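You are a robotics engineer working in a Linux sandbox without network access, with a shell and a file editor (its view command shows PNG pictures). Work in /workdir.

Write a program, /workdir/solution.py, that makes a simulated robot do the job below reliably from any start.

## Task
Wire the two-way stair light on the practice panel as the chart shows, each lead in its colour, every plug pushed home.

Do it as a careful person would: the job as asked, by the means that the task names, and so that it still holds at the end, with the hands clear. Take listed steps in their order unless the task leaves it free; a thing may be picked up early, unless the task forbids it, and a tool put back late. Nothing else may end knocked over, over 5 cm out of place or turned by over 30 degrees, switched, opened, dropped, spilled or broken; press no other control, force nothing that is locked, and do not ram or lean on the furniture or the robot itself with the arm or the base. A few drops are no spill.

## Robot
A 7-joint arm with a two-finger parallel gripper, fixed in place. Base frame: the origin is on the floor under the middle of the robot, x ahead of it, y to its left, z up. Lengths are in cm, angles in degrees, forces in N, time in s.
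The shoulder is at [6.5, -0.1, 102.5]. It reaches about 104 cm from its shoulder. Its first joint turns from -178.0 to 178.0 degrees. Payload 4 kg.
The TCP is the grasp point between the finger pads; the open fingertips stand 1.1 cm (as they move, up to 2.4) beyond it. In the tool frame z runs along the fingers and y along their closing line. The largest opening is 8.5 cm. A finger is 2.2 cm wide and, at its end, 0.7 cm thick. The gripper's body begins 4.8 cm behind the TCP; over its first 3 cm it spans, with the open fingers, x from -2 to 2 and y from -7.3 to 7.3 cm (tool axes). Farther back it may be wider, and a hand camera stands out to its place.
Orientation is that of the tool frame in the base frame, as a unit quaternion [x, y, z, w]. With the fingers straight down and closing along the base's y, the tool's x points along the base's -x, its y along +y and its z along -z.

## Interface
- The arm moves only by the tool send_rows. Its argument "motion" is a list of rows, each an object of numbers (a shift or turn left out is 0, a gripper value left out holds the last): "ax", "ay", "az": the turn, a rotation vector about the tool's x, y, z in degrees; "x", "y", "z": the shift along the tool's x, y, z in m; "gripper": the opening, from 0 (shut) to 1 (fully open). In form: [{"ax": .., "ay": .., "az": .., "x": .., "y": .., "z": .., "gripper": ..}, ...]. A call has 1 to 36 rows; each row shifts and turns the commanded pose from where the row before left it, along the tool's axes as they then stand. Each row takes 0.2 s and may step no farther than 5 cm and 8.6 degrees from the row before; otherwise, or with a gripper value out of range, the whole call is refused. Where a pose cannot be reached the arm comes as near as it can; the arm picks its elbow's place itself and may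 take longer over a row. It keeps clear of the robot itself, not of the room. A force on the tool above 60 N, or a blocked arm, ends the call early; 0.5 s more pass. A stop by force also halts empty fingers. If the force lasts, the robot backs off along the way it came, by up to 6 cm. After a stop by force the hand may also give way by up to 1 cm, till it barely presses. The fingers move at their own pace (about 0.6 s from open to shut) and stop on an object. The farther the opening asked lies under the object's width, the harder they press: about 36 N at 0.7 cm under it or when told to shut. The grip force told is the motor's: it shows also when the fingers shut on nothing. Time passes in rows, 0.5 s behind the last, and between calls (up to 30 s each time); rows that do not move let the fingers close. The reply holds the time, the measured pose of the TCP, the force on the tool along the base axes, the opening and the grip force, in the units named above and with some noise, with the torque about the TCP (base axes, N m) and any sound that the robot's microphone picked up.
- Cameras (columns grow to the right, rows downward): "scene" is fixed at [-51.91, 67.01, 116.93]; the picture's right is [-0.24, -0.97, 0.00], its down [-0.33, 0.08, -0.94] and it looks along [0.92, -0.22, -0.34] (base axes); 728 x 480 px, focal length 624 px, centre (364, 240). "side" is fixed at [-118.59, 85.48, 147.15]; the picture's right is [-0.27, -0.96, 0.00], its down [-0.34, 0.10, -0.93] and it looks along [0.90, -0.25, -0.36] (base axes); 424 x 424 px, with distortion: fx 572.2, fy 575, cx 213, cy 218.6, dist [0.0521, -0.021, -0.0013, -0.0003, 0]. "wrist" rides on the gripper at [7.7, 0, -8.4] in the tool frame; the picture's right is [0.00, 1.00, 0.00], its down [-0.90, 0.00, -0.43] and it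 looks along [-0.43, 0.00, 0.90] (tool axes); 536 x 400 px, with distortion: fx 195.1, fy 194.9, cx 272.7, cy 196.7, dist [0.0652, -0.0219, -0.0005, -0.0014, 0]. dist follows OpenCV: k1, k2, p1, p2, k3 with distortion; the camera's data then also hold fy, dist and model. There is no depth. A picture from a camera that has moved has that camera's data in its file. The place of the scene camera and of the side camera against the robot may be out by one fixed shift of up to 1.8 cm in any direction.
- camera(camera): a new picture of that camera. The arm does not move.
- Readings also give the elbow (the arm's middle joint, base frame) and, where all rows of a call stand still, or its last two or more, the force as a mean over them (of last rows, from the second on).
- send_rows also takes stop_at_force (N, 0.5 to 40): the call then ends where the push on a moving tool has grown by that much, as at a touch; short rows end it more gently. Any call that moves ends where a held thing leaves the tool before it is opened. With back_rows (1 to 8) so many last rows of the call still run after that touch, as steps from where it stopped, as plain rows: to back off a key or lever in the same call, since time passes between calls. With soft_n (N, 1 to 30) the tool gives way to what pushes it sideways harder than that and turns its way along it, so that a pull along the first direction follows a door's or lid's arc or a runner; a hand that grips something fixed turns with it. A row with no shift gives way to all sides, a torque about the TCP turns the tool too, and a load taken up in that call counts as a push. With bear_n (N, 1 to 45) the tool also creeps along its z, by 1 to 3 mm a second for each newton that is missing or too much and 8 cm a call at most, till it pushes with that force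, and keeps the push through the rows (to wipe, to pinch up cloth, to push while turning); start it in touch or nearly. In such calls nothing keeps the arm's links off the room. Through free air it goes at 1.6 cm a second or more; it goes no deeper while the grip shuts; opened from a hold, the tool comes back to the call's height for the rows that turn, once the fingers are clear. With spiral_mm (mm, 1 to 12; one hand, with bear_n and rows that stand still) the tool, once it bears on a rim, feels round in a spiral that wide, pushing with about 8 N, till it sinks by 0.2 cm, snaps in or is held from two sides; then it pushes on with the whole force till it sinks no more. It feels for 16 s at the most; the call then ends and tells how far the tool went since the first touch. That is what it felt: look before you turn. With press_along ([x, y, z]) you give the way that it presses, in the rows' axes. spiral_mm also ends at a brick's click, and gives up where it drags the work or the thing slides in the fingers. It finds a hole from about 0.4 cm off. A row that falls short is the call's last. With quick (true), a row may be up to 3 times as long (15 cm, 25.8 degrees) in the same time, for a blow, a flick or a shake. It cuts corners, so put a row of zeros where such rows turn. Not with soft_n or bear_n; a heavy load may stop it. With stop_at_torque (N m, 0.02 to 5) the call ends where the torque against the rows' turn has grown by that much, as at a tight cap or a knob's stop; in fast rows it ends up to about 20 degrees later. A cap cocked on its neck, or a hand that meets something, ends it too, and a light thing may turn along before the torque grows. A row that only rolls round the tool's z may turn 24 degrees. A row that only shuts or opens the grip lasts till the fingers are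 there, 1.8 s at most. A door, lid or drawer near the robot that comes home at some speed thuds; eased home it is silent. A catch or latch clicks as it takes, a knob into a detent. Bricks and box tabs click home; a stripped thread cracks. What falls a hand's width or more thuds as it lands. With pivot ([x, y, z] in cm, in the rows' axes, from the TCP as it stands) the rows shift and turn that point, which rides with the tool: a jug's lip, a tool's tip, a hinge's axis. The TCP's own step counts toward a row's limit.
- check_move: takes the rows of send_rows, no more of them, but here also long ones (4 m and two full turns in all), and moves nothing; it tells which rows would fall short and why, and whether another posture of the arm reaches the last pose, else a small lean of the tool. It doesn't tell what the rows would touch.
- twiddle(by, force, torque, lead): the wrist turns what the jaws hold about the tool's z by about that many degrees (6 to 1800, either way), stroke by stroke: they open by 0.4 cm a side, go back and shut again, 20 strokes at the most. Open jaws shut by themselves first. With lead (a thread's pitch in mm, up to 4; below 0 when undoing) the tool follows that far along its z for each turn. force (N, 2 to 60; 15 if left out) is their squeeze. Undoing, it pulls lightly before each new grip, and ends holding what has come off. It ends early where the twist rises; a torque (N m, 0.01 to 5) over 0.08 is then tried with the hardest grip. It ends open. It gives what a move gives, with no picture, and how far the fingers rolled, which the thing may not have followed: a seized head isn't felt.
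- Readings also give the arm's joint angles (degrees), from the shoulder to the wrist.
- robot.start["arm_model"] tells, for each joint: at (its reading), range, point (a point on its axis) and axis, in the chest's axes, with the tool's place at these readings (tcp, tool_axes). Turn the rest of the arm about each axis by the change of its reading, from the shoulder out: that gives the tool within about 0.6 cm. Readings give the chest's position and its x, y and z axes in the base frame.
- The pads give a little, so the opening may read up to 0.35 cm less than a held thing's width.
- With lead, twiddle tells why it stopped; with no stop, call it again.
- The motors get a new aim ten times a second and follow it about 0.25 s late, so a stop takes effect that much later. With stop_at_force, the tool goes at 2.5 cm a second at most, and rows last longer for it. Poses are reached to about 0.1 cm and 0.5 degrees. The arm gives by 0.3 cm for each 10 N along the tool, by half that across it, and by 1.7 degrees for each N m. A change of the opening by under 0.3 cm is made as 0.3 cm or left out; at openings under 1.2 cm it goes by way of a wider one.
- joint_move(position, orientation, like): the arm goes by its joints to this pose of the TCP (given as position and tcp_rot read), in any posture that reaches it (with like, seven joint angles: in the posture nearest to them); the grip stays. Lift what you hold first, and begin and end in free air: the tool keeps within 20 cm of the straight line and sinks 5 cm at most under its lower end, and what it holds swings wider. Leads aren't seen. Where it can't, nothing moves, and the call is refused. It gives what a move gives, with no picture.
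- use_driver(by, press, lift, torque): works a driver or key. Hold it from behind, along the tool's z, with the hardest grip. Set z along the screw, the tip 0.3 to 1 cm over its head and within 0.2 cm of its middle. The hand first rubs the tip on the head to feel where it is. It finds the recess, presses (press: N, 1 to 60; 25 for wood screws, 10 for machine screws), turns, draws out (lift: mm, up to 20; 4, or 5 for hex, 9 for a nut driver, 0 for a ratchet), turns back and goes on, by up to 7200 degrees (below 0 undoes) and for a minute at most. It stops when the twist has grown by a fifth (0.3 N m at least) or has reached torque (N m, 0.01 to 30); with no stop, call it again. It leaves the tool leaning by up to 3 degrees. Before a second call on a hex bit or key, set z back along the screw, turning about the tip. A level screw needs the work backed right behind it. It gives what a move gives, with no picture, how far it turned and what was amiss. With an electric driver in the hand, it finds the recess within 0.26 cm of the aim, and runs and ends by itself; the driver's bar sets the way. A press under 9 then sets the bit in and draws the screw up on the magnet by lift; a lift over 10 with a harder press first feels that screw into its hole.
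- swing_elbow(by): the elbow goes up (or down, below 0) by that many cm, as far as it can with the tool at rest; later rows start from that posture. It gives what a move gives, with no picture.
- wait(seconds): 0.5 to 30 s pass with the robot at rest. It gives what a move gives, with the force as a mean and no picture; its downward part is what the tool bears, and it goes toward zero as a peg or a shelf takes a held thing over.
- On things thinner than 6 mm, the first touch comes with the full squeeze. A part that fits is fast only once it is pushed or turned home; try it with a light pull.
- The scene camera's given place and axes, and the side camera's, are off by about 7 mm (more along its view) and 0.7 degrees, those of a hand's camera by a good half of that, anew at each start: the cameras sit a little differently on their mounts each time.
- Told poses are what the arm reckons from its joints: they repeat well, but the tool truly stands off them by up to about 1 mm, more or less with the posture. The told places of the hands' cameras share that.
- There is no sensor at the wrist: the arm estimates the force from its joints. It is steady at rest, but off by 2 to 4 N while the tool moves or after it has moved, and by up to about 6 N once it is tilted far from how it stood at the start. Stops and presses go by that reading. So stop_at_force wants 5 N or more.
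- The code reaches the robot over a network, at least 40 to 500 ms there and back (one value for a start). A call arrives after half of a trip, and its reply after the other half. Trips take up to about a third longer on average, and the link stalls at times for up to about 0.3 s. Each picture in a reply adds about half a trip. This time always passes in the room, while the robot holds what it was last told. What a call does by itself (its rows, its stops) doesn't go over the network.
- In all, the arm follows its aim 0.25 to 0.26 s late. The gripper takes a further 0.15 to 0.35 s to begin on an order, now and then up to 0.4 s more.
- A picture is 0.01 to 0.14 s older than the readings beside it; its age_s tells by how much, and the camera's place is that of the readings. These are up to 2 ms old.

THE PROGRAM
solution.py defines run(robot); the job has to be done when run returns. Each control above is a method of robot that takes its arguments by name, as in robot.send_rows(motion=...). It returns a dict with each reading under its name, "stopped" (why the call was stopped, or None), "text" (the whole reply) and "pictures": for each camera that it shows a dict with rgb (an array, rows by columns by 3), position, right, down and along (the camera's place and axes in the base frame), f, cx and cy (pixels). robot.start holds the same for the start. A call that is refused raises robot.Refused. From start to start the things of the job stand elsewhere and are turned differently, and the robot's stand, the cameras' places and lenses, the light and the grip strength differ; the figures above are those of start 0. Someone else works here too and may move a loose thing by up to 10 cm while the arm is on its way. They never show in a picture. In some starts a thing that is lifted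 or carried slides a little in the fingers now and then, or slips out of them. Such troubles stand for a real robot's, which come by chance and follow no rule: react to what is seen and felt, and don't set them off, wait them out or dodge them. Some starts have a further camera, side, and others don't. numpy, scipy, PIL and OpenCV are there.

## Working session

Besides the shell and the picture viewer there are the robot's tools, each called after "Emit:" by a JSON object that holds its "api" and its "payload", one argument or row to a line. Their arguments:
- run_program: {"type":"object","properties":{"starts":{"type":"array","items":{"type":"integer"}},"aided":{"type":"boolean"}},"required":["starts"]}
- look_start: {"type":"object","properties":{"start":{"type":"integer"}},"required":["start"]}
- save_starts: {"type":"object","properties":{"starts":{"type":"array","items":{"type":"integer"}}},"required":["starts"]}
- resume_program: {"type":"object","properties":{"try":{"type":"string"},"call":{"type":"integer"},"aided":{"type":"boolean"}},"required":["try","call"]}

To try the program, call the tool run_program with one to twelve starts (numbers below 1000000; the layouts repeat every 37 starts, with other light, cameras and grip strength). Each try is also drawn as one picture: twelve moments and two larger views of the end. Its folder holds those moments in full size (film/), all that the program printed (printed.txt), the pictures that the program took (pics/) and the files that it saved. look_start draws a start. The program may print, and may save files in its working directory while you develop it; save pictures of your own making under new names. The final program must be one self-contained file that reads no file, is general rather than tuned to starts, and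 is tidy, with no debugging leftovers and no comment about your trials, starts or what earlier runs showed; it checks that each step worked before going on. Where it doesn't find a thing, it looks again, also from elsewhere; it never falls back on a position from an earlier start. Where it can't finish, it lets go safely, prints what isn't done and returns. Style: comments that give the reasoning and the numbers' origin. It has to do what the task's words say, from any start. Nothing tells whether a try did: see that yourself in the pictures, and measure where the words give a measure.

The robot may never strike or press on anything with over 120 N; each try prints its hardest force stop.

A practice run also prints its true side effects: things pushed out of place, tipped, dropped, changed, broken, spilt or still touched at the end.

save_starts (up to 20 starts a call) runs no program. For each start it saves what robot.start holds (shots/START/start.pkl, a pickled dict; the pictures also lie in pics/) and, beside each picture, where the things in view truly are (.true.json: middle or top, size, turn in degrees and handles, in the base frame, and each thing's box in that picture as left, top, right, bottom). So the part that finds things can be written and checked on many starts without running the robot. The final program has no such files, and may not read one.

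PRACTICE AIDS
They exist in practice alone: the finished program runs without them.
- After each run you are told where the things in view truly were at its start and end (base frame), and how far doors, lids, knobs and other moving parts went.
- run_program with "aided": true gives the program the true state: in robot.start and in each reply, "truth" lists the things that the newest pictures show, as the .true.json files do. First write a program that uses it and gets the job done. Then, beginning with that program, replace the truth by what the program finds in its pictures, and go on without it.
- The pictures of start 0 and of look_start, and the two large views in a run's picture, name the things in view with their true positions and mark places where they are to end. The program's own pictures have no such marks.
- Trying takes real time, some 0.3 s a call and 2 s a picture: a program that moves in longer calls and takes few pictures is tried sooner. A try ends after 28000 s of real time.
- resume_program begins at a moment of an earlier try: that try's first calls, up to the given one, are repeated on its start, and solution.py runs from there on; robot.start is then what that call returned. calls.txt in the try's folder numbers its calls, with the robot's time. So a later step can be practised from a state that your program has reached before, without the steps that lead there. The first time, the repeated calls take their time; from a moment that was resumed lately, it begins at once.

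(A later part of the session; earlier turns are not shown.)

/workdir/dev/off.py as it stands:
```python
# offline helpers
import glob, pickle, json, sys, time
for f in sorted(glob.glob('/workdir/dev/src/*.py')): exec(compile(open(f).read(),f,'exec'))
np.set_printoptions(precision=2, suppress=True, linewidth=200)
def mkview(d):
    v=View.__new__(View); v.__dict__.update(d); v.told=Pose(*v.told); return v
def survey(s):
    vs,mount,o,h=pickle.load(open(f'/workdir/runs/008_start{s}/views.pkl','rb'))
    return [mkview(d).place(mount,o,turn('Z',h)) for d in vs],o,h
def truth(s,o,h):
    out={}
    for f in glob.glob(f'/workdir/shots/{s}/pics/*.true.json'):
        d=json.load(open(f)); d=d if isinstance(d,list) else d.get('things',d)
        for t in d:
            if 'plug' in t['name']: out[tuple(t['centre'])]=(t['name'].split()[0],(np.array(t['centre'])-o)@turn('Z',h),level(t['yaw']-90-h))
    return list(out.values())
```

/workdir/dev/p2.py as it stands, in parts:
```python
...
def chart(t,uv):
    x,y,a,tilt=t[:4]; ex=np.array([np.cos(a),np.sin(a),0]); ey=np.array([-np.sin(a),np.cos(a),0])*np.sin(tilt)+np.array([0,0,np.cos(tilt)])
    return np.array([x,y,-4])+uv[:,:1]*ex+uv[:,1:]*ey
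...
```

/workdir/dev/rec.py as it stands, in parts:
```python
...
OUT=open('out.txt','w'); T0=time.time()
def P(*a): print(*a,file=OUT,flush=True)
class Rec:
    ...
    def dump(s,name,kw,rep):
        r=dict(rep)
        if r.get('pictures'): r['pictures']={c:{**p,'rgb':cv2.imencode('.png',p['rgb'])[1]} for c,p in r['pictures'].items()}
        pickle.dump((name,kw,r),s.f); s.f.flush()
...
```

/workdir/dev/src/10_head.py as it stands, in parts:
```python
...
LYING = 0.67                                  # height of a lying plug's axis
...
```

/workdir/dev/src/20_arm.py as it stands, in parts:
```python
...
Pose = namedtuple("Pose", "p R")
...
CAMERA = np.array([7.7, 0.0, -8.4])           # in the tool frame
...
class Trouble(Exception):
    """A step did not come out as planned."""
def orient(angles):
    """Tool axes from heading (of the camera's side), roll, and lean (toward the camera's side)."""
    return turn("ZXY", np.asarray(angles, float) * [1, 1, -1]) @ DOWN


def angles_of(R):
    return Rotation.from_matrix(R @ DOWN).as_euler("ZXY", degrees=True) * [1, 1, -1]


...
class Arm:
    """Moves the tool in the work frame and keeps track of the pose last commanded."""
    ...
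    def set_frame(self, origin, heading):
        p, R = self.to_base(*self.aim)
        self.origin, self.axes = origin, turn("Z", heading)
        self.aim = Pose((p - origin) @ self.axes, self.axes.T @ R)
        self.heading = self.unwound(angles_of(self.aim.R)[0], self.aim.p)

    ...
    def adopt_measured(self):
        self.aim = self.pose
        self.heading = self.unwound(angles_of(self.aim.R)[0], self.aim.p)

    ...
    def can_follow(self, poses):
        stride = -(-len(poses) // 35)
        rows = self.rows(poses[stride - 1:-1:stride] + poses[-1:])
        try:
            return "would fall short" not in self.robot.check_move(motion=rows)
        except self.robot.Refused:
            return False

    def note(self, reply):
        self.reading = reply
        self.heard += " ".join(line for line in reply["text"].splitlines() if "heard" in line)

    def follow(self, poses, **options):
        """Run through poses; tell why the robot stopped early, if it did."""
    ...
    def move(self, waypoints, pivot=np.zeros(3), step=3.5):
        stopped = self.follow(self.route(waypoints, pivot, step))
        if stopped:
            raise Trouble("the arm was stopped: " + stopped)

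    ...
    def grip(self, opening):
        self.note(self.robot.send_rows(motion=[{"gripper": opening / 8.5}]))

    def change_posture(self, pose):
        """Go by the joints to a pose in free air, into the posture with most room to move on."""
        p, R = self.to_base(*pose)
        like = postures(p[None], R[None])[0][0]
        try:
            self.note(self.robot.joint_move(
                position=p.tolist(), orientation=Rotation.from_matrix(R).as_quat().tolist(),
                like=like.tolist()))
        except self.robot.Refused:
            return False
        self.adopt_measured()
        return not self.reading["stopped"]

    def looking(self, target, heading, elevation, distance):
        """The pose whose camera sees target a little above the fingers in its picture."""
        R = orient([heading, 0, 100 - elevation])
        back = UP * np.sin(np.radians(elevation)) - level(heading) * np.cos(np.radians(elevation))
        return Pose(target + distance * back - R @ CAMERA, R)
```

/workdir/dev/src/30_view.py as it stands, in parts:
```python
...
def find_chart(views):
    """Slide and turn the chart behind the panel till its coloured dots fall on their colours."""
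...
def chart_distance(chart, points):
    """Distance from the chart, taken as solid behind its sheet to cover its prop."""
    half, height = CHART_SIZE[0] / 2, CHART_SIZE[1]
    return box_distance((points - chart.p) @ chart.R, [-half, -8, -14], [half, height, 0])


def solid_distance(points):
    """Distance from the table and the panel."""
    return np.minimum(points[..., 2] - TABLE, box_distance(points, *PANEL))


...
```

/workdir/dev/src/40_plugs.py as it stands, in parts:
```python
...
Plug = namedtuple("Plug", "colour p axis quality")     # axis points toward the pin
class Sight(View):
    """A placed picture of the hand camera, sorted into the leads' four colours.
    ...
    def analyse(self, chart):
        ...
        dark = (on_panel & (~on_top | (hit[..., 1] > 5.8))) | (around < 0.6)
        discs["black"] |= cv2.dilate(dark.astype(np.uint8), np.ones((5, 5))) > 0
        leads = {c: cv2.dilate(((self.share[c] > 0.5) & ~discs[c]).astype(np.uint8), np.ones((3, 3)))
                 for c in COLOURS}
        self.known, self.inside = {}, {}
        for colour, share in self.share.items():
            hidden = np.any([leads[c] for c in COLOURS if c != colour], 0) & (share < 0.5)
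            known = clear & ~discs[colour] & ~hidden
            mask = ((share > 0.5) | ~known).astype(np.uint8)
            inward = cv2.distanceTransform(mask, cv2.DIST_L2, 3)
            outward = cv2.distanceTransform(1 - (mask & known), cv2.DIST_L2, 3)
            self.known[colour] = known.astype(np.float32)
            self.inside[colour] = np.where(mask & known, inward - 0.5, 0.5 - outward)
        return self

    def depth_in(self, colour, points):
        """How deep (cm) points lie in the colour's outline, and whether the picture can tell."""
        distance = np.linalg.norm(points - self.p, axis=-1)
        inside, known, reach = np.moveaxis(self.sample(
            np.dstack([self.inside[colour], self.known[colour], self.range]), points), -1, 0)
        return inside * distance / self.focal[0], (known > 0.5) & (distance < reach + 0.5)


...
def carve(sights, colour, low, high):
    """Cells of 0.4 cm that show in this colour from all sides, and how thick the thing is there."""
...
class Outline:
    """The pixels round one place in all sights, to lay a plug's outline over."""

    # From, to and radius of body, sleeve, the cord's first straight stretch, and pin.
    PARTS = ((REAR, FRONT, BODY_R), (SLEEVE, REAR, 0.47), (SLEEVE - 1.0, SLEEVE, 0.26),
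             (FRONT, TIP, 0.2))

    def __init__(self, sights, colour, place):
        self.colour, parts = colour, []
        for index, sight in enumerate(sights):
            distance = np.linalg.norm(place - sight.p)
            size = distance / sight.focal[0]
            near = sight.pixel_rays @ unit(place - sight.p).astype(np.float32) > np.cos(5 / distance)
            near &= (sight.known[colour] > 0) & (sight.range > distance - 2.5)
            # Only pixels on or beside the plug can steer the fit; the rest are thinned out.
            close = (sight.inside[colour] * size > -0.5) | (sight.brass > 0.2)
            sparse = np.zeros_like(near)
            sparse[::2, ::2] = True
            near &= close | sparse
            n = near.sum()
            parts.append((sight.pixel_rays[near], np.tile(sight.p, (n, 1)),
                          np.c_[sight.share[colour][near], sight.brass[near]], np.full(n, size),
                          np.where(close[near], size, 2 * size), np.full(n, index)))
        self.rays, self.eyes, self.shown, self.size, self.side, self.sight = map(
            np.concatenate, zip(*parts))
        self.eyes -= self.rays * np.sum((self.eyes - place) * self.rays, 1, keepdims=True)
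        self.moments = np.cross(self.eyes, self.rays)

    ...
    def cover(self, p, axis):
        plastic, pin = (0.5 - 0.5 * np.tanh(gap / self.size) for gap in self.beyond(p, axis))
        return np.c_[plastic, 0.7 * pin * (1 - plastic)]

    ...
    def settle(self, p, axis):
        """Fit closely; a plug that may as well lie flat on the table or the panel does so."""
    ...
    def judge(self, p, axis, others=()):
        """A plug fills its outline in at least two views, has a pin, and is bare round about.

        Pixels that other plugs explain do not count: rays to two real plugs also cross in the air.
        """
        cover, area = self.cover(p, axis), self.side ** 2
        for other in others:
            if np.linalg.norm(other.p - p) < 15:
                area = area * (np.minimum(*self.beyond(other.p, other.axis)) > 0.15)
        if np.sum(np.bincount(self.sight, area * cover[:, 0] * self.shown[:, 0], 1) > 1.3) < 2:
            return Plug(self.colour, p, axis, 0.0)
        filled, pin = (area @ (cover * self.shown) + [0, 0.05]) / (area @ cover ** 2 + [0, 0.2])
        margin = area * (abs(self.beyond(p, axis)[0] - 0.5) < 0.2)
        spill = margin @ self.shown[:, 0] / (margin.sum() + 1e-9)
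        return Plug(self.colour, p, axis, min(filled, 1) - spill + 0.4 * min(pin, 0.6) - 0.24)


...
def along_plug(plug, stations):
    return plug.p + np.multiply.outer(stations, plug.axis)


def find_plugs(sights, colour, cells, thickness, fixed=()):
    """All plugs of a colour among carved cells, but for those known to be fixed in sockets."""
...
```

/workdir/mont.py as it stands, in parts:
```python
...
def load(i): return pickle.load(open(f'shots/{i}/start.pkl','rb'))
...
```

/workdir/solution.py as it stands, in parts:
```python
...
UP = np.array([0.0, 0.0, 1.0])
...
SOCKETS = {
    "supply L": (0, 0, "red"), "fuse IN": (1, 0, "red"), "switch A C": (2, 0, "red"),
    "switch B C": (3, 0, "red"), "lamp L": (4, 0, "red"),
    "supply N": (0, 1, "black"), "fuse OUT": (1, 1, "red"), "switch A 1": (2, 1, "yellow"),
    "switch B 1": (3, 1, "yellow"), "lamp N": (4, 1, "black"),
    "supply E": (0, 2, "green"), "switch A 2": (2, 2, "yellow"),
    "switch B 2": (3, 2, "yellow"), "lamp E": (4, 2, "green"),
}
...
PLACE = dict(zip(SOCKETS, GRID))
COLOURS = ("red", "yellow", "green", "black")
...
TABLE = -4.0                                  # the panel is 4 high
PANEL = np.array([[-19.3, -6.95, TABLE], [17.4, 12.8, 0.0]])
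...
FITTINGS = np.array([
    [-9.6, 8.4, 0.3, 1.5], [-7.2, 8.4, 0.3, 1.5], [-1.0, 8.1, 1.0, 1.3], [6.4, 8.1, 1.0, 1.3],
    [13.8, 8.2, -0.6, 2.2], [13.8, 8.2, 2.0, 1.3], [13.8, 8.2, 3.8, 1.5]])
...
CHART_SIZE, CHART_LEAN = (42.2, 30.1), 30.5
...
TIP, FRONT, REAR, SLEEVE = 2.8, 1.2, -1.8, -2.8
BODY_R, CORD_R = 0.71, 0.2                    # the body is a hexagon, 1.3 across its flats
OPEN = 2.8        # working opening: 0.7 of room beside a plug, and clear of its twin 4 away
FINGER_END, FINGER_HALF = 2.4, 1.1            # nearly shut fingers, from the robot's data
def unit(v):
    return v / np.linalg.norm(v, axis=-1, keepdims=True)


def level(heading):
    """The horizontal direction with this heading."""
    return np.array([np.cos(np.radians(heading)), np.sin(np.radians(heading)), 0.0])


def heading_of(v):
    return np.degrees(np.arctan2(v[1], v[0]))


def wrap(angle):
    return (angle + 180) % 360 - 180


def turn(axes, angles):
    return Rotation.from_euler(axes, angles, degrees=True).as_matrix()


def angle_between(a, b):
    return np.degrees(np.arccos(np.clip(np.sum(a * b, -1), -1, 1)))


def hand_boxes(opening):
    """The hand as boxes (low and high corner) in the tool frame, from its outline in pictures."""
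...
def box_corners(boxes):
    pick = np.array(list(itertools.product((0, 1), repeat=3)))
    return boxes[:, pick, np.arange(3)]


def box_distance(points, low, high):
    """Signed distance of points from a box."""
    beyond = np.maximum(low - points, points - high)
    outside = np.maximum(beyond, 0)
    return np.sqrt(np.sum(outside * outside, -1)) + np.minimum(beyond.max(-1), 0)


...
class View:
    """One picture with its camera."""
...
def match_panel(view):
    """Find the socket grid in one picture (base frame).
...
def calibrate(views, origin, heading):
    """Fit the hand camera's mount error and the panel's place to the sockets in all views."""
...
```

View /workdir/v/a.png

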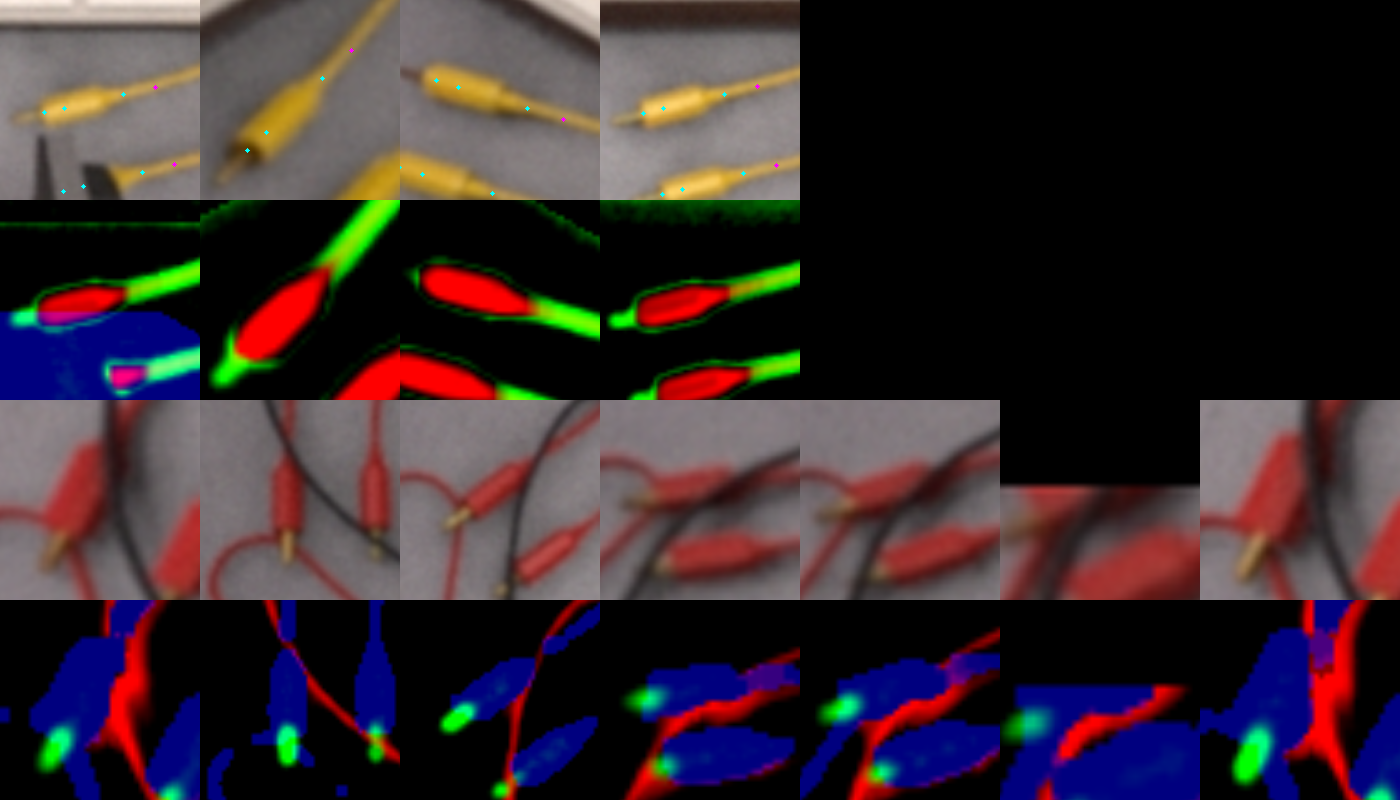

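```bash
cd /workdir/dev; python - <<'EOF'
s=open('src/40_plugs.py').read()
def rep(a,b):
    global s
    assert s.count(a)==1,(s.count(a),a); s=s.replace(a,b)
rep('''            mask = ((share > 0.5) | ~known).astype(np.uint8)''','''            mask = ((share > 0.33) | ~known).astype(np.uint8)    # blur makes cords faint''')
rep("np.where(mask & known, inward - 0.5, 0.5 - outward)","np.where(mask & known, inward - 0.8, 0.2 - outward)")
rep('''    # From, to and radius of body, sleeve, the cord's first straight stretch, and pin.
    PARTS = ((REAR, FRONT, BODY_R), (SLEEVE, REAR, 0.47), (SLEEVE - 1.0, SLEEVE, 0.26),
             (FRONT, TIP, 0.2))
''','''    # From, to and radius of body, sleeve, the cord's first straight stretch, and pin, as they
    # look through the lens: blur rounds the body's front and fills the step behind it.
    PARTS = ((-2.0, 1.1, BODY_R), (-3.0, -2.0, 0.45), (-4.0, -3.0, 0.25), (1.1, TIP, 0.2))
''')
rep('''        self.colour, parts = colour, []
''','''        self.colour, parts = colour, []
        # A yellow cord, blurred, looks like brass, so yellow plugs go by their shape alone.
        self.pin = 0.0 if colour == "yellow" else 0.7
''')
rep("np.c_[plastic, 0.7 * pin * (1 - plastic)]","np.c_[plastic, self.pin * pin * (1 - plastic)]")
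rep("(area @ (cover * self.shown) + [0, 0.05]) / (area @ cover ** 2 + [0, 0.2])","(area @ (cover * self.shown) + [0, 0.05]) / (area @ cover ** 2 + [0, 0.1])")
open('src/40_plugs.py','w').write(s)
EOF
cat > src/50_plan.py <<'EOF'
# ---------------------------------------------------------------- planning
Grasp = namedtuple("Grasp", "cost plug normal angle depth mirrored")
Plan = namedtuple("Plan", "grasp socket waypoints")     # waypoints: tool poses with the plug held
STAND_OFF = 6.5       # from here the hand camera sees the whole plug above the fingers
HELD = 1.3            # the opening on a plug
SHORT, LONG = 24.0, 42.0                                # the cords' lengths
# Room for the cords' arches over the panel, which the empty hand goes round.
ARCHES = np.array([[-21.0, -10.0, TABLE], [19.0, 12.0, 15.0]])


def cord_length(colour):
    return LONG if colour in ("black", "green") else SHORT


def seated_plug(socket):
    return Plug(SOCKETS[socket][2], PLACE[socket] + FRONT * UP, -UP, 1.0)


def stacked(poses):
    return Pose(np.array([pose.p for pose in poses]), np.array([pose.R for pose in poses]))


def grasp_pose(grasp):
    """The tool pose that takes a plug, coming from -normal at `angle` to the pin's direction.

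    The fingers' far corner reaches `depth` past the plug's axis. The middle of their end sits
    0.25 behind the plug's middle, which keeps them 0.35 over the panel when it is home.
    """
    sine, cosine = np.sin(np.radians(grasp.angle)), np.cos(np.radians(grasp.angle))
    axis = grasp.plug.axis
    normal = unit(grasp.normal - axis * (grasp.normal @ axis))
    z = cosine * axis + sine * normal
    x = (cosine * normal - sine * axis) * (-1 if grasp.mirrored else 1)
    end = grasp.plug.p - 0.25 * axis + (grasp.depth - FINGER_HALF * abs(cosine)) * normal
    return Pose(end - FINGER_END * z, np.c_[x, np.cross(z, x), z])


def in_hand(plug, pose):
    """The plug in the tool frame, once the fingers have centred it."""
    flat = np.array([1.0, 0.0, 1.0])
    return plug._replace(p=(plug.p - pose.p) @ pose.R * flat, axis=unit(plug.axis @ pose.R * flat))


def tip_of(plug):
    return plug.p + TIP * plug.axis


def holding(held, tip, R):
    """The tool pose, turned as R, that has the held plug's tip at `tip`."""
    return Pose(tip - R @ tip_of(held), R)


def backed_off(pose, distance=STAND_OFF):
    return Pose(pose.p - distance * pose.R[:, 2], pose.R)


def hand_corners(poses, opening=OPEN):
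    corners = box_corners(hand_boxes(opening))
    return poses.p[:, None, None] + np.einsum("nij,bkj->nbki", poses.R, corners)


def box_gaps(poses, boxes, points):
    """Signed distances (box, pose, point) of points from boxes that ride on the tool."""
    local = np.einsum("nji,nkj->nki", poses.R, points - poses.p[:, None]).astype(np.float32)
    return np.array([box_distance(local, *box.astype(np.float32)) for box in boxes])


class Room:
    """What the hand must not touch, and the cords and loose plugs that it had better not."""

    def __init__(self, chart, seated, clutter=np.zeros((0, 4))):
        self.chart, self.clutter = chart, clutter         # clutter: x, y, z, weight
        (x0, y0, _), (x1, y1, _) = PANEL
        rim = [(x, y, 0, 0) for x in np.linspace(x0, x1, 62) for y in (y0, y1)]
        rim += [(x, y, 0, 0) for x in (x0, x1) for y in np.linspace(y0, y1, 34)]
        rim += [(*chart.p + chart.R @ [side * CHART_SIZE[0] / 2, up, 0], 1.0)
                for side in (-1, 1) for up in np.linspace(0, CHART_SIZE[1], 16)]
        plugs = [(*PLACE[socket] + z * UP, radius) for socket in seated
                 for z, radius in ((0.7, 0.95), (1.6, 0.95), (2.5, 0.95), (3.6, 0.6))]
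        self.things = np.concatenate([FITTINGS + [0, 0, 0, 0.5], np.reshape(plugs, (-1, 4))])
        self.spheres = np.concatenate([rim, self.things])

    def clearance(self, poses, opening):
        """Room left round the hand; the fingertips may go near, its bulk has to stay off."""
        boxes = hand_boxes(opening)
        spare = np.interp(-boxes[:, 1, 2], [-2.4, -1.4, 3.3, 24], [0, 0.1, 0.4, 1.5])
        corners = hand_corners(poses, opening)
        gaps = np.minimum(solid_distance(corners), chart_distance(self.chart, corners) - 1.5).min(2)
        others = (box_gaps(poses, boxes, self.spheres[:, :3]) - self.spheres[:, 3]).min(2).T
        return (np.minimum(gaps, others) - spare).min(1)

    def plug_clearance(self, poses, held):
        points = poses.p[:, None] + np.einsum("nij,kj->nki", poses.R, along_plug(held, [-2, -0.5, 1, 2.2]))
        things = np.linalg.norm(points[:, :, None] - self.things[:, :3], axis=-1) - self.things[:, 3]
        return np.minimum(things.min(2), solid_distance(points)).min(1) - BODY_R

    def crowding(self, poses, opening, sweep=0.0, spare=None):
        """How much cord the hand meets on its last `sweep` cm; between the fingers it is worst."""
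        clutter = self.clutter
        clutter = clutter[np.linalg.norm(clutter[:, None, :3] - poses.p[::8], axis=-1).min(1) < 16]
        if spare is not None:
            line = along_plug(spare, np.arange(-4.5, 3, 0.5))
            clutter = clutter[np.linalg.norm(clutter[:, None, :3] - line, axis=-1).min(1) > 1.15]
        reach = opening / 2 + 0.7
        boxes = np.concatenate([[[(-1.1, -reach, -3), (1.1, reach, FINGER_END)]], hand_boxes(opening)[2:-1]])
        boxes[:, 0, 2] -= sweep
        touch = np.clip(0.6 - box_gaps(poses, boxes, clutter[:, :3]) / 0.8, 0, 1)
        return np.maximum(3 * touch[0], touch.max(0)) @ clutter[:, 3]


class Planner:
    """Chooses how to take a plug and the way to carry it."""

    def __init__(self, arm, room):
        self.arm, self.room = arm, room

    def strain(self, poses):
        """A cost that rises as the joints near their ends, and is endless past them."""
        margin = self.arm.margin(*poses)
        return np.where(margin > 3, np.maximum(14 - margin, 0) / 6, np.inf)

    def grasps(self, plug, angles, mirrored=(False,)):
        """The ways to take a plug, best first, each as deep as there is room for."""
        below = unit(-UP + plug.axis * plug.axis[2] + [0, 1e-4, 0])
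        normals = [Rotation.from_rotvec(plug.axis * a, degrees=True).apply(below)
                   for a in np.arange(-180, 180, 12)]
        grasps = [Grasp(0, plug, normal, angle, 0.55, mirror)
                  for normal in normals for angle in angles for mirror in mirrored]
        poses = stacked([grasp_pose(grasp) for grasp in grasps])
        cost = np.maximum(self.strain(poses), self.strain(
            Pose(poses.p - STAND_OFF * poses.R[:, :, 2], poses.R)))
        cost[poses.R[:, 2, 2] > -0.1] = np.inf
        best = {}
        # A deeper hold resists turning better, but needs some room for errors of sight.
        for depth, room, penalty in ((0.5, 0.05, 0.9), (0.8, 0.25, 0.3), (1.1, 0.3, 0.0)):
            alive = np.nonzero(np.isfinite(cost))[0]
            if not len(alive):
                break
            poses = stacked([grasp_pose(grasps[i]._replace(depth=depth)) for i in alive])
            clearance = self.room.clearance(poses, OPEN)
            crowding = self.room.crowding(poses, OPEN, STAND_OFF, plug)
            for i, gap, crowd in zip(alive, clearance, crowding):
                total = cost[i] + penalty + crowd + 2 * max(0.3 - gap, 0)
                if gap < room:
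                    cost[i] = np.inf
                elif i not in best or total < best[i].cost:
                    best[i] = grasps[i]._replace(cost=total, depth=depth)
        return sorted(best.values(), key=lambda grasp: grasp.cost)

    def insertions(self, socket, grasp, headings):
        """What it costs to push a plug so held into the socket with each of these headings."""
        held = in_hand(grasp.plug, grasp_pose(grasp))
        poses = stacked([holding(held, PLACE[socket] - (TIP - FRONT) * UP, orient([h, 0, grasp.angle]))
                         for h in headings])
        cost = np.maximum(self.strain(poses), self.strain(Pose(poses.p + 4 * UP, poses.R)))
        cost += self.room.crowding(poses, OPEN, STAND_OFF, grasp.plug) / 3
        cost += 2 * np.maximum(0.33 - self.room.clearance(poses, OPEN), 0) * 5
        back = Pose(poses.p - 3 * poses.R[:, :, 2], poses.R)
        free = (self.room.clearance(poses, OPEN) > 0.15) & (self.room.clearance(back, OPEN) > 0.15)
        return np.where(free, cost, np.inf)

    def carry_cost(self, grasp, waypoints, anchor):
        """The cost of a way from the grasp on; anchor is the lead's other end, if that is fixed."""
        start = grasp_pose(grasp)
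        held = in_hand(grasp.plug, start)
        route = self.arm.route(waypoints, tip_of(held), 2.5, start)
        poses = stacked(route)
        strain = self.strain(poses).max()
        if np.isinf(strain) or self.room.clearance(poses, HELD).min() < 0.05:
            return np.inf
        if self.room.plug_clearance(Pose(poses.p[1:-2], poses.R[1:-2]), held).min() < 0.1:
            return np.inf
        if anchor is not None:
            # The cord needs some 4 cm to turn out of the two sleeves.
            sleeves = poses.p + poses.R @ along_plug(held, SLEEVE)
            spans = np.linalg.norm(sleeves - along_plug(anchor, SLEEVE), axis=1)
            if spans.max() > max(cord_length(anchor.colour) - 4, spans[0] + 0.5):
                return np.inf
        return strain + 0.02 * len(route) + self.room.crowding(poses, HELD, 0, grasp.plug).mean() / 2

    def lifted(self, grasp):
        pose = grasp_pose(grasp)
        return Pose(pose.p + 2.5 * UP - 1.0 * unit(pose.R[:, 2] * [1, 1, 0.5]), pose.R)

    def ways_to_socket(self, grasp, socket, heading, hang):
        """Ways to the socket through a gate before it. With hang, the lead's other plug is
        lifted clear of the other leads and set down in front of the panel."""
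        lifted = self.lifted(grasp)
        held = in_hand(grasp.plug, grasp_pose(grasp))
        tip, place = lifted.p + lifted.R @ tip_of(held), PLACE[socket]
        final = orient([heading, 0, grasp.angle])
        hover = [holding(held, place + z * UP, final) for z in (2.0, 0.7)]
        upright = orient([angles_of(lifted.R)[0], 0, 0])

        def at(point, z, R):
            return holding(held, np.r_[point[:2], z], R)

        for lean in (grasp.angle, grasp.angle - 25, 10):
            R = orient([heading, 0, lean])
            if hang:
                # The other plug hangs 15 below an upright plug's tip, 25 below a level one's.
                high = TABLE + 17.5 + 10 * np.sin(np.radians(grasp.angle - lean))
                gate = np.array([place[0] - 0.4 * level(heading)[0] * (place[1] + 11), -11.0])
                for first in (lifted.R, upright):
                    yield [lifted, at(tip, high + 3, first), at(gate, high, R), at(gate, high - 4, R),
                           at((gate + place[:2]) / 2, 5, orient([heading, 0, (lean + grasp.angle) / 2])),
                           *hover]
                continue
            for before, z in itertools.product((3.0, 8.0), (2.0, 6.0)):
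                gate = at(place - before * level(heading), z, R)
                yield [lifted, at(tip, max(z, tip[2]), lifted.R), gate, *hover]
                if abs(tip[0] - place[0]) > 12:
                    front = [(tip[0] + place[0]) / 2, -11.0]
                    yield [lifted, at(tip, max(z, tip[2]), lifted.R), at(front, z + 2, orient([90, 0, 10])),
                           gate, *hover]

    def plans(self, plugs, sockets, anchor):
        """Plans to put one of the plugs into one of the sockets, best first."""
        headings, options = np.arange(-20, 201, 10), []
        for plug in plugs:
            grasps = self.grasps(plug, (48, 56, 64, 72, 80))[:24]
            for (rank, socket), (angle, group) in itertools.product(enumerate(sockets), [
                    (a, [g for g in grasps if g.angle == a]) for a in {g.angle for g in grasps}]):
                put = self.insertions(socket, max(group, key=lambda g: g.depth), headings)
                put += abs(headings - 90) / 70 + abs(angle - 64) / 20 + 1.5 * rank
                for grasp in group:
                    twist = abs(wrap(headings - angles_of(grasp_pose(grasp).R)[0]))
                    costs = grasp.cost + put + twist / 90 + 4 * max(0.85 - plug.quality, 0)
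                    options += [(costs[i], grasp, socket, headings[i])
                                for i in np.argsort(costs)[:4] if np.isfinite(costs[i])]
        options.sort(key=lambda option: option[0])
        hang = anchor is None and bool(plugs) and cord_length(plugs[0].colour) == SHORT
        for first in range(0, min(len(options), 48), 4):
            batch = []
            for cost, grasp, socket, heading in options[first:first + 4]:
                extra, way = min(((self.carry_cost(grasp, way, anchor), way) for way in
                                  self.ways_to_socket(grasp, socket, heading, hang)), key=lambda w: w[0])
                if np.isfinite(extra):
                    batch.append(Plan(grasp._replace(cost=cost + extra), socket, way))
            yield from sorted(batch, key=lambda plan: plan.grasp.cost)

    def free_places(self, plug, anchor):
        """Places on the table, best first, from which a plug lying there is easy to take."""
        grid = np.mgrid[-38:39:2.0, -17:8:2.0, -180:180:15].reshape(3, -1).T
        places = np.c_[grid[:, :2], np.full(len(grid), TABLE + LYING)]
        axes = np.array([level(heading) for heading in grid[:, 2]])
        cost = (np.linalg.norm(places - plug.p, axis=1) / 12
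                + abs(wrap(grid[:, 2] - heading_of(plug.axis))) / 70 * np.linalg.norm(plug.axis[:2]))
        line = places[:, None] + axes[:, None] * np.array([-7, -4.5, -2, 0, 2.5])[:, None]
        good = (box_distance(line, *PANEL).min(1) > 3) & (line[:, :, 1].min(1) > -18.5)
        good &= np.linalg.norm(places - plug.p, axis=1) > 2.5
        if anchor is not None:
            good &= np.linalg.norm(line[:, 1] - along_plug(anchor, SLEEVE), axis=1) < (
                cord_length(plug.colour) - 7)
        places, axes, cost, line = places[good], axes[good], cost[good], line[good]
        # The cord may turn the plug a little when it is let go, and it lands a little off.
        for off in (-20, 20):
            R = orient(np.c_[grid[good, 2] + 180 + off, np.zeros(len(cost)), np.full(len(cost), -24)])
            cost += self.strain(Pose(places + 2 * unit(places - self.arm.shoulder) + 3 * UP, R))
        clutter = self.room.clutter
        clutter = clutter[np.linalg.norm(clutter[:, :3] - plug.p, axis=1) > 2.5]
        for k, weight in enumerate((0.05, 0.15, 0.6, 0.8, 0.3)):
            near = cKDTree(line[:, k]).sparse_distance_matrix(
                cKDTree(clutter[:, :3]), 2.8, output_type="coo_matrix")
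            np.add.at(cost, near.row, weight * clutter[near.col, 3] * (2.8 - near.data))
        order = np.argsort(cost)[:min(40, np.isfinite(cost).sum())]
        return [(cost[i], plug._replace(p=places[i], axis=axes[i])) for i in order]

    def moves(self, plugs, anchor):
        """Plans, best first, to take a plug any way at all and lay it down more handily."""
        options = []
        for plug in plugs:
            grasps = [grasp._replace(depth=0.5) for grasp in
                      self.grasps(plug, (60, 75, 90, 105, 120, 135), (False, True))[:8]]
            for grasp, (cost, goal) in itertools.product(grasps, self.free_places(plug, anchor)):
                options.append((grasp.cost + cost + abs(grasp.angle - 90) / 40, grasp, goal))
        options.sort(key=lambda option: option[0])
        for cost, grasp, goal in options[:120]:
            lifted = self.lifted(grasp)
            down = grasp_pose(grasp._replace(plug=goal._replace(p=goal.p + 0.25 * UP), normal=-UP))
            if self.room.clearance(stacked([down]), OPEN)[0] < 0.1:
                continue
            for rise in (4.0, 9.0):
                way = [lifted, Pose(np.r_[lifted.p[:2], max(lifted.p[2], down.p[2] + rise)], lifted.R),
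                       Pose(down.p + rise * UP, down.R), down]
                if np.isfinite(self.carry_cost(grasp, way, anchor)):
                    yield Plan(grasp._replace(cost=cost), None, way)
                    break


EOF
cat > src/60_job.py <<'EOF'
# ---------------------------------------------------------------- the job
# The chart's connections, from the back row to the front: the hand comes from the front, so it
# never has to reach over a finished lead.
LEADS = [("fuse IN", "supply L"), ("switch B C", "lamp L"), ("switch A C", "fuse OUT"),
         ("switch A 1", "switch B 1"), ("switch A 2", "switch B 2"),
         ("supply N", "lamp N"), ("lamp E", "supply E")]
TABLE_AREAS = [np.array([x, y, TABLE]) for x, y in ((-34, -2), (0, -12), (32, -2))]


def log(*args):
    pass


class Job:
    def __init__(self, robot):
        self.robot, self.arm = robot, Arm(robot)
        self.seated = []
        self.loose = {colour: [] for colour in COLOURS}       # loose plugs as last seen
        self.clutter = np.zeros((0, 4))
        self.mount = np.zeros(6)
        self.chart = None

    @property
    def room(self):
        return Room(self.chart, self.seated, self.clutter)

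    # ------------------------------------------------------------ getting about
    def headroom(self, poses):
        corners = hand_corners(poses).reshape(len(poses.p), -1, 3)
        return np.minimum(np.minimum(box_distance(corners, *ARCHES), corners[..., 2] - 4),
                          chart_distance(self.chart, corners) - 3).min(1)

    def raised(self, pose, height=ARCHES[1, 2] + 1):
        lowest = hand_corners(stacked([pose]))[..., 2].min()
        return Pose(pose.p + max(height - lowest, 0) * UP, pose.R)

    def ways_to(self, goal):
        """Ways for the empty hand: straight if that is clear, else over everything."""
        here = self.arm.aim
        if self.headroom(stacked(self.arm.route([goal]))).min() > 0:
            yield [goal]

        def eased(pose):
            heading, _, lean = angles_of(pose.R)
            return self.raised(Pose(pose.p, orient([heading, 0, np.clip(lean, 0, 25)])))

        for up, down in itertools.product((self.raised(here), eased(here)),
                                          (self.raised(goal), eased(goal))):
            yield [up, down, goal]
        outward = heading_of((here.p + goal.p) / 2 - self.arm.shoulder)
        middle = np.r_[(self.arm.shoulder + 46 * level(outward))[:2], 22]
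        yield [eased(here), Pose(middle, orient([outward, 0, 5])), eased(goal), goal]

    def travel(self, goal, onward=()):
        """Take the empty hand to goal, if from there it can also go on through `onward`."""
        arm, room = self.arm, self.room
        for afresh in (False, True):
            if afresh and not self.unwind(goal):
                break
            for way in self.ways_to(goal):
                route = arm.route(way, step=4.5)
                poses = stacked(route)
                if (arm.margin(*poses)[1:].min(initial=9) > 0
                        and room.clearance(poses, OPEN)[1:].min(initial=9) > 0.1):
                    if arm.can_follow(route + list(onward)):
                        arm.move(way, step=4.5)
                        return True
                    if onward and arm.can_follow(route):
                        break
        return False

    def unwind(self, toward):
        """Give the wrist's joints their full travel back, high over the table."""
        arm = self.arm
        # joint_move may sink 5 cm on its way.
        height = ARCHES[1, 2] + 6
        arm.follow(arm.route([self.raised(arm.aim, height)]))
        outward = heading_of(toward.p - arm.shoulder)
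        place = np.r_[(arm.shoulder + 44 * level(outward))[:2], height + 3]
        return arm.change_posture(Pose(place, orient([outward, 0, 0])))

    # ------------------------------------------------------------ looking
    def picture(self):
        return Sight(self.robot.camera(camera="wrist")["pictures"]["wrist"])

    def placed(self, sight):
        return sight.place(self.mount, self.arm.origin, self.arm.axes).analyse(self.chart)

    def look_at(self, target, count=4, nearest=25, turned=0):
        """Pictures of a place from directions well apart, as near as the arm can get."""
        outward = heading_of(target - self.arm.shoulder)
        options = list(itertools.product(np.arange(-120, 121, 15) + outward + turned,
                                         (42, 55, 70, 85), nearest + np.array([0, 4, 9, 15])))
        poses = stacked([self.arm.looking(target, *option) for option in options])
        eyes = poses.p + poses.R @ CAMERA
        directions = unit(eyes - target)
        lines = target + 0.7 * UP + directions[:, None] * np.arange(2, 9)[:, None]
        usable = ((self.arm.margin(*poses) > 8) & (self.headroom(poses) > 0)
                  & (box_distance(lines, *PANEL).min(1) > 0))
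        merit = np.array([-1.3 * distance - 0.06 * abs(heading - outward - turned)
                          for heading, _, distance in options])
        apart, sights = np.full(len(options), 50.0), []
        for _ in range(count + 4):
            if len(sights) == count or not usable.any():
                break
            way = np.linalg.norm(poses.p - self.arm.aim.p, axis=1)
            i = np.where(usable, merit + apart - 0.1 * way, -np.inf).argmax()
            usable &= angle_between(directions, directions[i]) > 12
            if self.travel(Pose(poses.p[i], poses.R[i])):
                sights.append(self.picture())
                apart = np.minimum(apart, angle_between(directions, directions[i]))
        if len(sights) < 2:
            raise Trouble("no two views of the place can be reached")
        return sights

    def take_in(self, sights, colours, centre, radius):
        """Bring the clutter, and the loose plugs of these colours, up to date round a place."""
        def covered(points):
            seen = [sight.depth_in("red", points)[1] for sight in sights]
            return (np.sum(seen, 0) >= 2) & (np.linalg.norm((points - centre)[:, :2], axis=1) < radius)

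        low, high = np.r_[centre[:2] - radius, TABLE + 0.4], np.r_[centre[:2] + radius, 19]
        clutter = [self.clutter[~covered(self.clutter[:, :3])]] if len(self.clutter) else []
        self.cords, found = {}, []
        for colour in COLOURS:
            cells, thickness, views = carve(sights, colour, low, high)
            keep = ((np.linalg.norm((cells - centre)[:, :2], axis=1) < radius) & (cells[:, 1] > -24)
                    & (chart_distance(self.chart, cells) > 1))
            cells, thickness, views = cells[keep], thickness[keep], views[keep]
            self.cords[colour] = cells[views >= 2]
            # Two views alone leave ghosts where their rays cross; those count for less.
            weight = np.where(thickness > 0.3, 0.06, 0.03) * np.interp(views, [0, 2, 3], [0.2, 0.25, 1])
            _, first, lump = np.unique(np.floor(cells / 0.8), axis=0, return_index=True, return_inverse=True)
            total = np.bincount(lump.ravel(), weight)
            middles = np.array([np.bincount(lump.ravel(), weight * c) for c in cells.T]).T
            clutter.append(np.c_[middles / total[:, None], total][total > 0.02])
            if colour in colours:
                fixed = [seated_plug(socket) for socket in self.seated] + found
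                low_down = cells[:, 2] < 9
                plugs = find_plugs(sights, colour, cells[low_down], thickness[low_down], fixed)
                self.loose[colour] = plugs + [plug for plug in self.loose[colour]
                                              if not covered(plug.p[None])[0]]
                found += plugs
        self.clutter = np.concatenate(clutter)
        return found

    def find_panel(self):
        """Find the panel in the first pictures, then measure it from close by."""
        arm = self.arm
        views = {name: View(picture) for name, picture in self.robot.start["pictures"].items()}
        matches = {name: match_panel(view) for name, view in views.items()}
        match = max(matches.values(), key=lambda match: match.score)
        if match.score < 7:
            raise Trouble("the panel is not to be seen")
        for name, own in matches.items():
            own = own if own.score >= 7 else match
            views[name].place(np.zeros(6), own.origin, turn("Z", own.heading))
        arm.set_frame(match.origin, match.heading)
        self.chart = find_chart([views["scene"], views["wrist"]])
        arm.grip(OPEN)
        self.unwind(Pose(np.zeros(3), None))
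        sights = self.look_at(np.array([-1.0, -2.0, 0.0]), 4, 30)
        sights += self.look_at(TABLE_AREAS[0], 3, 32) + self.look_at(TABLE_AREAS[2], 3, 32)
        self.mount, origin, heading = calibrate(sights, match.origin, match.heading)
        arm.set_frame(origin, heading)
        self.chart = find_chart(sights)
        self.take_in([self.placed(sight) for sight in sights], COLOURS, np.zeros(3), 58)

    def survey(self, colour, target, turned=0):
        sights = [self.placed(sight) for sight in self.look_at(target, turned=turned)]
        return sights, self.take_in(sights, [colour], target, 26)

    def far_end(self, anchor, plugs, idle):
        """Which of the plugs hangs on the cord that comes out of the anchor.

        Plugs that lie as they did before the lead was lifted are not it; among the rest it is
        the one with a way along the cord of about the cord's length.
        """
        length, sleeve = cord_length(anchor.colour), along_plug(anchor, SLEEVE)
        plugs = [plug for plug in plugs if np.linalg.norm(along_plug(plug, SLEEVE) - sleeve) < length + 1]
        if length == SHORT:
            plugs = [plug for plug in plugs if not any(
                np.linalg.norm(plug.p - old.p) < 1.0 and plug.axis @ old.axis > 0.9 for old in idle)]
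        if len(plugs) < 2:
            return plugs
        cells = np.unique(np.round(self.cords[anchor.colour] / 0.6), axis=0) * 0.6
        nodes = cKDTree(np.concatenate([[sleeve], [along_plug(plug, SLEEVE) for plug in plugs], cells]))
        graph = nodes.sparse_distance_matrix(nodes, 4.0, output_type="coo_matrix")
        graph.data += 4 * np.maximum(graph.data - 1.1, 0)         # gaps in the cord cost extra
        ways = np.minimum(dijkstra(graph, indices=0)[1:1 + len(plugs)], 99)
        log("ways", ways)
        doubt = [abs(way - 0.9 * length) + 40 * max(0.85 - plug.quality, 0) for way, plug in zip(ways, plugs)]
        return [plugs[int(np.argmin(doubt))]]

    # ------------------------------------------------------------ handling a plug
    def approach(self, plans):
        """Go to the stand-off of the first plan that the arm can follow to its end."""
        for plan in itertools.islice(plans, 6):
            start = grasp_pose(plan.grasp)
            held = in_hand(plan.grasp.plug, start)
            onward = [start] + self.arm.route(plan.waypoints, tip_of(held), start=start)
            log("plan", plan)
            if self.travel(backed_off(start), onward):
                return plan
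        return None

    def take(self, grasp, sights):
        """Look once more, close the fingers on the plug, and tell how it sits in them."""
        arm, plug = self.arm, grasp.plug
        close = self.placed(self.picture())
        depth, known = close.depth_in(plug.colour, along_plug(plug, np.linspace(-1.2, 0.6, 5)))
        if known.sum() > 1 and np.median(depth[known]) < 0.1:
            raise Trouble("the plug has been moved")
        outline = Outline(sights + [close], plug.colour, plug.p)
        plug = Plug(plug.colour, *outline.settle(plug.p, plug.axis), plug.quality)
        log("refit", plug.p - grasp.plug.p, angle_between(plug.axis, grasp.plug.axis))
        pose = grasp_pose(grasp._replace(plug=plug))
        arm.move([backed_off(pose, 1.5)], step=2.5)
        arm.follow(arm.route([pose], step=0.5), stop_at_force=10)
        arm.grip(0)
        log("gripped", arm.opening, plug)
        if not 1.0 < arm.opening < 1.6:
            raise Trouble("the fingers did not close on the plug alone")
        return in_hand(plug, arm.pose)

    def carry(self, held, waypoints):
        self.arm.move(waypoints, tip_of(held), 2.5)
        if self.arm.opening < 1.0:
            raise Trouble("the plug slipped out")

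    def push_home(self, held, socket):
        """Press the pin down, feeling for the hole, until the plug snaps in."""
        arm = self.arm
        arm.heard = ""
        for force in (24, 40):
            arm.bear(force, 6)
            tip = arm.pose.p + arm.pose.R @ tip_of(held) - PLACE[socket]
            log("pushed", force, tip, arm.heard)
            if "snap" in arm.heard:
                return
            if tip[2] > -0.6:
                break
        raise Trouble("the plug did not go home")

    def let_go(self):
        self.arm.grip(OPEN)
        self.arm.follow(self.arm.route([backed_off(self.arm.aim)], step=2.0))

    def carry_out(self, plan, sights):
        held = self.take(plan.grasp, sights)
        waypoints = plan.waypoints
        if plan.socket is not None:
            # Stand the plug upright over the socket as it truly sits in the fingers.
            heading = angles_of(waypoints[-1].R)[0]
            R = orient([heading, 0, angle_between(held.axis, UP)])
            waypoints = waypoints[:-2] + [holding(held, PLACE[plan.socket] + z * UP, R) for z in (2.0, 0.7)]
        self.carry(held, waypoints)
        if plan.socket is not None:
            self.push_home(held, plan.socket)
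            self.seated.append(plan.socket)
        self.let_go()
        return held

    # ------------------------------------------------------------ wiring
    def choose_lead(self, sockets):
        """Where the handiest loose plug for these sockets was last seen."""
        planner, place = Planner(self.arm, self.room), np.mean([PLACE[s] for s in sockets], 0)

        def bother(plug):
            grasps = planner.grasps(plug, (56, 72)) or [
                grasp._replace(cost=grasp.cost + 2) for grasp in planner.grasps(plug, (90, 120))]
            return ((grasps[0].cost if grasps else 9) + np.linalg.norm(plug.p - place) / 4
                    + 10 * max(0.85 - plug.quality, 0))

        plugs = self.loose[SOCKETS[sockets[0]][2]]
        return min(plugs, key=bother).p if plugs else None

    def wire(self, sockets):
        colour = SOCKETS[sockets[0]][2]
        target, idle = self.choose_lead(sockets), []
        for attempt in range(10):
            free = [socket for socket in sockets if socket not in self.seated]
            if not free:
                return
            anchor = next((seated_plug(socket) for socket in sockets if socket in self.seated), None)
            try:
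                if target is None:
                    target = TABLE_AREAS[attempt % 3]
                sights, plugs = self.survey(colour, target, turned=7 * (attempt % 2))
                log("found", free, target, plugs)
                if anchor is None:
                    plugs = [plug for plug in plugs if np.linalg.norm(plug.p - target) < 9]
                else:
                    plugs = self.far_end(anchor, plugs, idle)
                if not plugs:
                    target = self.choose_lead(sockets)
                    continue
                if np.linalg.norm(plugs[0].p - target) > 9:
                    target = plugs[0].p
                    continue
                planner = Planner(self.arm, self.room)
                plan = (self.approach(planner.plans(plugs, free, anchor))
                        or self.approach(planner.moves(plugs, anchor)))
                if plan is None:
                    raise Trouble("no way to take the plug")
                if anchor is None:
                    idle = list(self.loose[colour])
                held = self.carry_out(plan, sights)
                if plan.socket is None:
                    target = plan.waypoints[-1].p + plan.waypoints[-1].R @ held.p
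                elif cord_length(colour) == SHORT:
                    target = np.array([PLACE[plan.socket][0], -9.0, -1.0])
                else:
                    target = plan.grasp.plug.p
            except Trouble as trouble:
                log("trouble", trouble)
                self.let_go()


def run(robot):
    job = Job(robot)
    job.find_panel()
    for sockets in LEADS:
        job.wire(sockets)
    job.unwind(Pose(np.zeros(3), None))
    print("not done:", [s for s in SOCKETS if s not in job.seated])
EOF
python - <<'EOF'
s=open('src/20_arm.py').read()
def rep(a,b):
    global s
    assert s.count(a)==1,(s.count(a),a); s=s.replace(a,b)
rep('''    def change_posture(''','''    def bear(self, force, spiral):
        """Press straight down, feeling round in a spiral of so many mm for a hole."""
        self.note(self.robot.send_rows(motion=[{}] * 10, bear_n=force, spiral_mm=spiral,
                                       press_along=(-UP @ self.aim.R).tolist()))
        self.adopt_measured()

    def change_posture(''')
open('src/20_arm.py','w').write(s)
EOF
cat >> rec.py <<'EOF'
def fmt(x):
    if isinstance(x,Plug): return '%s%s%s q%.2f'%(x.colour[0],x.p.round(1),x.axis,x.quality)
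    if isinstance(x,Plan):
        g=x.grasp; return 'c%.1f %s a%d d%.1f m%d pick%s -> %s %s %s n%d'%(g.cost,fmt(g.plug),g.angle,g.depth,g.mirrored,angles_of(grasp_pose(g).R).round(),x.socket,x.waypoints[-1].p.round(1),angles_of(x.waypoints[-1].R).round(),len(x.waypoints))
    if isinstance(x,list): return '['+' | '.join(fmt(y) for y in x)+']'
    if isinstance(x,float): return '%.2f'%x
    return str(x)
REC=[None]
def log(*a): P('@%d %.0fs'%(REC[0].n if REC[0] else 0,time.time()-T0),*[fmt(x) for x in a])
_take_in=Job.take_in
def take_in(self,sights,colours,centre,radius):
    if REC[0]:
        pickle.dump(dict(views=[dict(rgb=cv2.imencode('.png',v.rgb)[1],focal=v.focal,centre=v.centre,dist=v.dist,told=tuple(v.told),p=v.p,R=v.R) for v in sights],colours=colours,centre=centre,radius=radius,seated=self.seated,chart=tuple(self.chart),origin=self.arm.origin,axes=self.arm.axes,mount=self.mount,clutter=self.clutter,loose={c:[tuple(p) for p in l] for c,l in self.loose.items()},reading={k:v for k,v in self.arm.reading.items() if k not in('pictures',)}),open('look%03d.pkl'%REC[0].n,'wb'))
    r=_take_in(self,sights,colours,centre,radius)
    if radius>50: log('all',r)
    return r
Job.take_in=take_in
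_run=run
def run(robot):
    REC[0]=Rec(robot)
    try: _run(REC[0])
    except Exception: P(traceback.format_exc()); print('CRASH')
EOF
cat > ../build.sh <<'EOF'
cd /workdir; cat dev/src/*.py dev/rec.py $1 > solution.py; python -m py_compile solution.py
EOF
sh ../build.sh; cat > t6.py <<'EOF'
from off import *
import cProfile
class Rb: pass
for s in map(int,sys.argv[1:]):
    rb=Rb(); rb.start=pickle.load(open(f'../shots/{s}/start.pkl','rb')); job=Job(rb)
    vs,o,h=survey(s); job.arm.set_frame(o,h); job.chart=find_chart(vs)
    for v in vs: v.__class__=Sight; v.analyse(job.chart)
    t=time.time(); f=job.take_in(vs,COLOURS,np.zeros(3),58); print(s,len(job.clutter),job.clutter[:,3].sum(),[(p.colour[0],round(float(p.quality),2)) for p in f],time.time()-t)
    for so in LEADS:
        t=time.time(); tg=job.choose_lead(so); c=SOCKETS[so[0]][2]; pl=[p for p in job.loose[c] if np.linalg.norm(p.p-tg)<9]; P=Planner(job.arm,job.room); t1=time.time()
        x=next(P.plans(pl,list(so),None),None) or next(P.moves(pl,None),None); g=x.grasp
        print('  t%.1f %.1f c%.1f %s a%d d%.1f m%d pick%s -> %s %s %s'%(t1-t,time.time()-t1,g.cost,g.plug.p.round(1),g.angle,g.depth,g.mirrored,angles_of(grasp_pose(g).R).round(),x.socket,x.waypoints[-1].p.round(1),angles_of(x.waypoints[-1].R).round()))
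EOF
OMP_NUM_THREADS=1 python t6.py 13 17
```

```text
13 1520 133.2765 [('r', 0.88), ('r', 0.89), ('r', 0.89), ('r', 0.88), ('r', 0.88), ('r', 0.86), ('y', 0.8), ('y', 0.8), ('y', 0.78), ('y', 0.75), ('g', 0.87), ('g', 0.85), ('b', 0.9), ('b', 0.9)] 15.857930898666382
  t0.2 1.0 c8.2 [-36.9 -12.1  -3.3] a72 d0.5 m0 pick[100.  -0. -18.] -> supply L [-16.2   2.6   4.5] [50.  0. 72.]
  t0.2 0.7 c7.8 [34.8  7.7 -3.3] a90 d0.5 m1 pick[-126.   -0.    0.] -> None [32.1 -2.8 -1.2] [-120.    0.   -0.]
  t0.2 1.0 c7.8 [-36.9 -12.1  -3.3] a72 d0.5 m0 pick[100.  -0. -18.] -> fuse OUT [-8.1 -2.   4.5] [70.  0. 72.]
  t0.1 1.4 c6.6 [  3.4 -14.9  -3.3] a64 d0.5 m0 pick[ 14.   0. -26.] -> switch A 1 [-1.4 -1.6  4.8] [50.  0. 64.]
  t0.1 1.5 c6.6 [  3.4 -14.9  -3.3] a64 d0.5 m0 pick[ 14.   0. -26.] -> switch A 2 [-2.  -4.9  4.8] [20.  0. 64.]
  t0.1 1.7 c3.7 [-24.5 -11.4  -3.3] a64 d0.5 m0 pick[100.  -0. -26.] -> supply N [-15.2  -2.1   4.8] [80. -0. 64.]
  t0.1 3.0 c2.5 [26.9 -6.1 -3.3] a64 d0.5 m0 pick[104.  -0. -26.] -> lamp E [15.9 -6.1  4.8] [120.  -0.  64.]
17 1665 145.446 [('r', 0.97), ('r', 0.95), ('r', 0.96), ('r', 0.97), ('r', 0.96), ('r', 0.81), ('y', 0.89), ('y', 0.87), ('y', 0.88), ('y', 0.87), ('g', 0.97), ('g', 0.98), ('b', 0.97), ('b', 0.96), ('b', 0.58), ('b', 0.66)] 21.03334879875183
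  t0.2 0.7 c4.7 [-26.7  -2.3  -3.3] a72 d0.5 m0 pick[ 85.   0. -18.] -> supply L [-16.2   2.6   4.5] [50.  0. 72.]
  t0.2 0.9 c4.7 [-26.7  -2.3  -3.3] a72 d0.5 m0 pick[ 85.   0. -18.] -> lamp L [15.9  2.4  4.5] [120.   0.  72.]
  t0.2 0.6 c4.5 [-26.7  -2.3  -3.3] a72 d0.5 m0 pick[ 85.   0. -18.] -> fuse OUT [-8.5 -1.8  4.5] [60.  0. 72.]
  t0.1 1.1 c4.1 [-11.8 -14.8  -3.3] a64 d0.5 m0 pick[148.  -0. -26.] -> switch A 1 [ 1.4 -1.6  4.8] [130.   0.  64.]
  t0.1 1.1 c4.2 [-11.8 -14.8  -3.3] a64 d0.5 m0 pick[148.  -0. -26.] -> switch A 2 [ 1.1 -6.1  4.8] [120.  -0.  64.]Traceback (most recent call last):
  File "/workdir/dev/t6.py", line 11, in <module>
    x=next(P.plans(pl,list(so),None),None) or next(P.moves(pl,None),None); g=x.grasp
                                                                             ^^^^^^^
AttributeError: 'NoneType' object has no attribute 'grasp'
```

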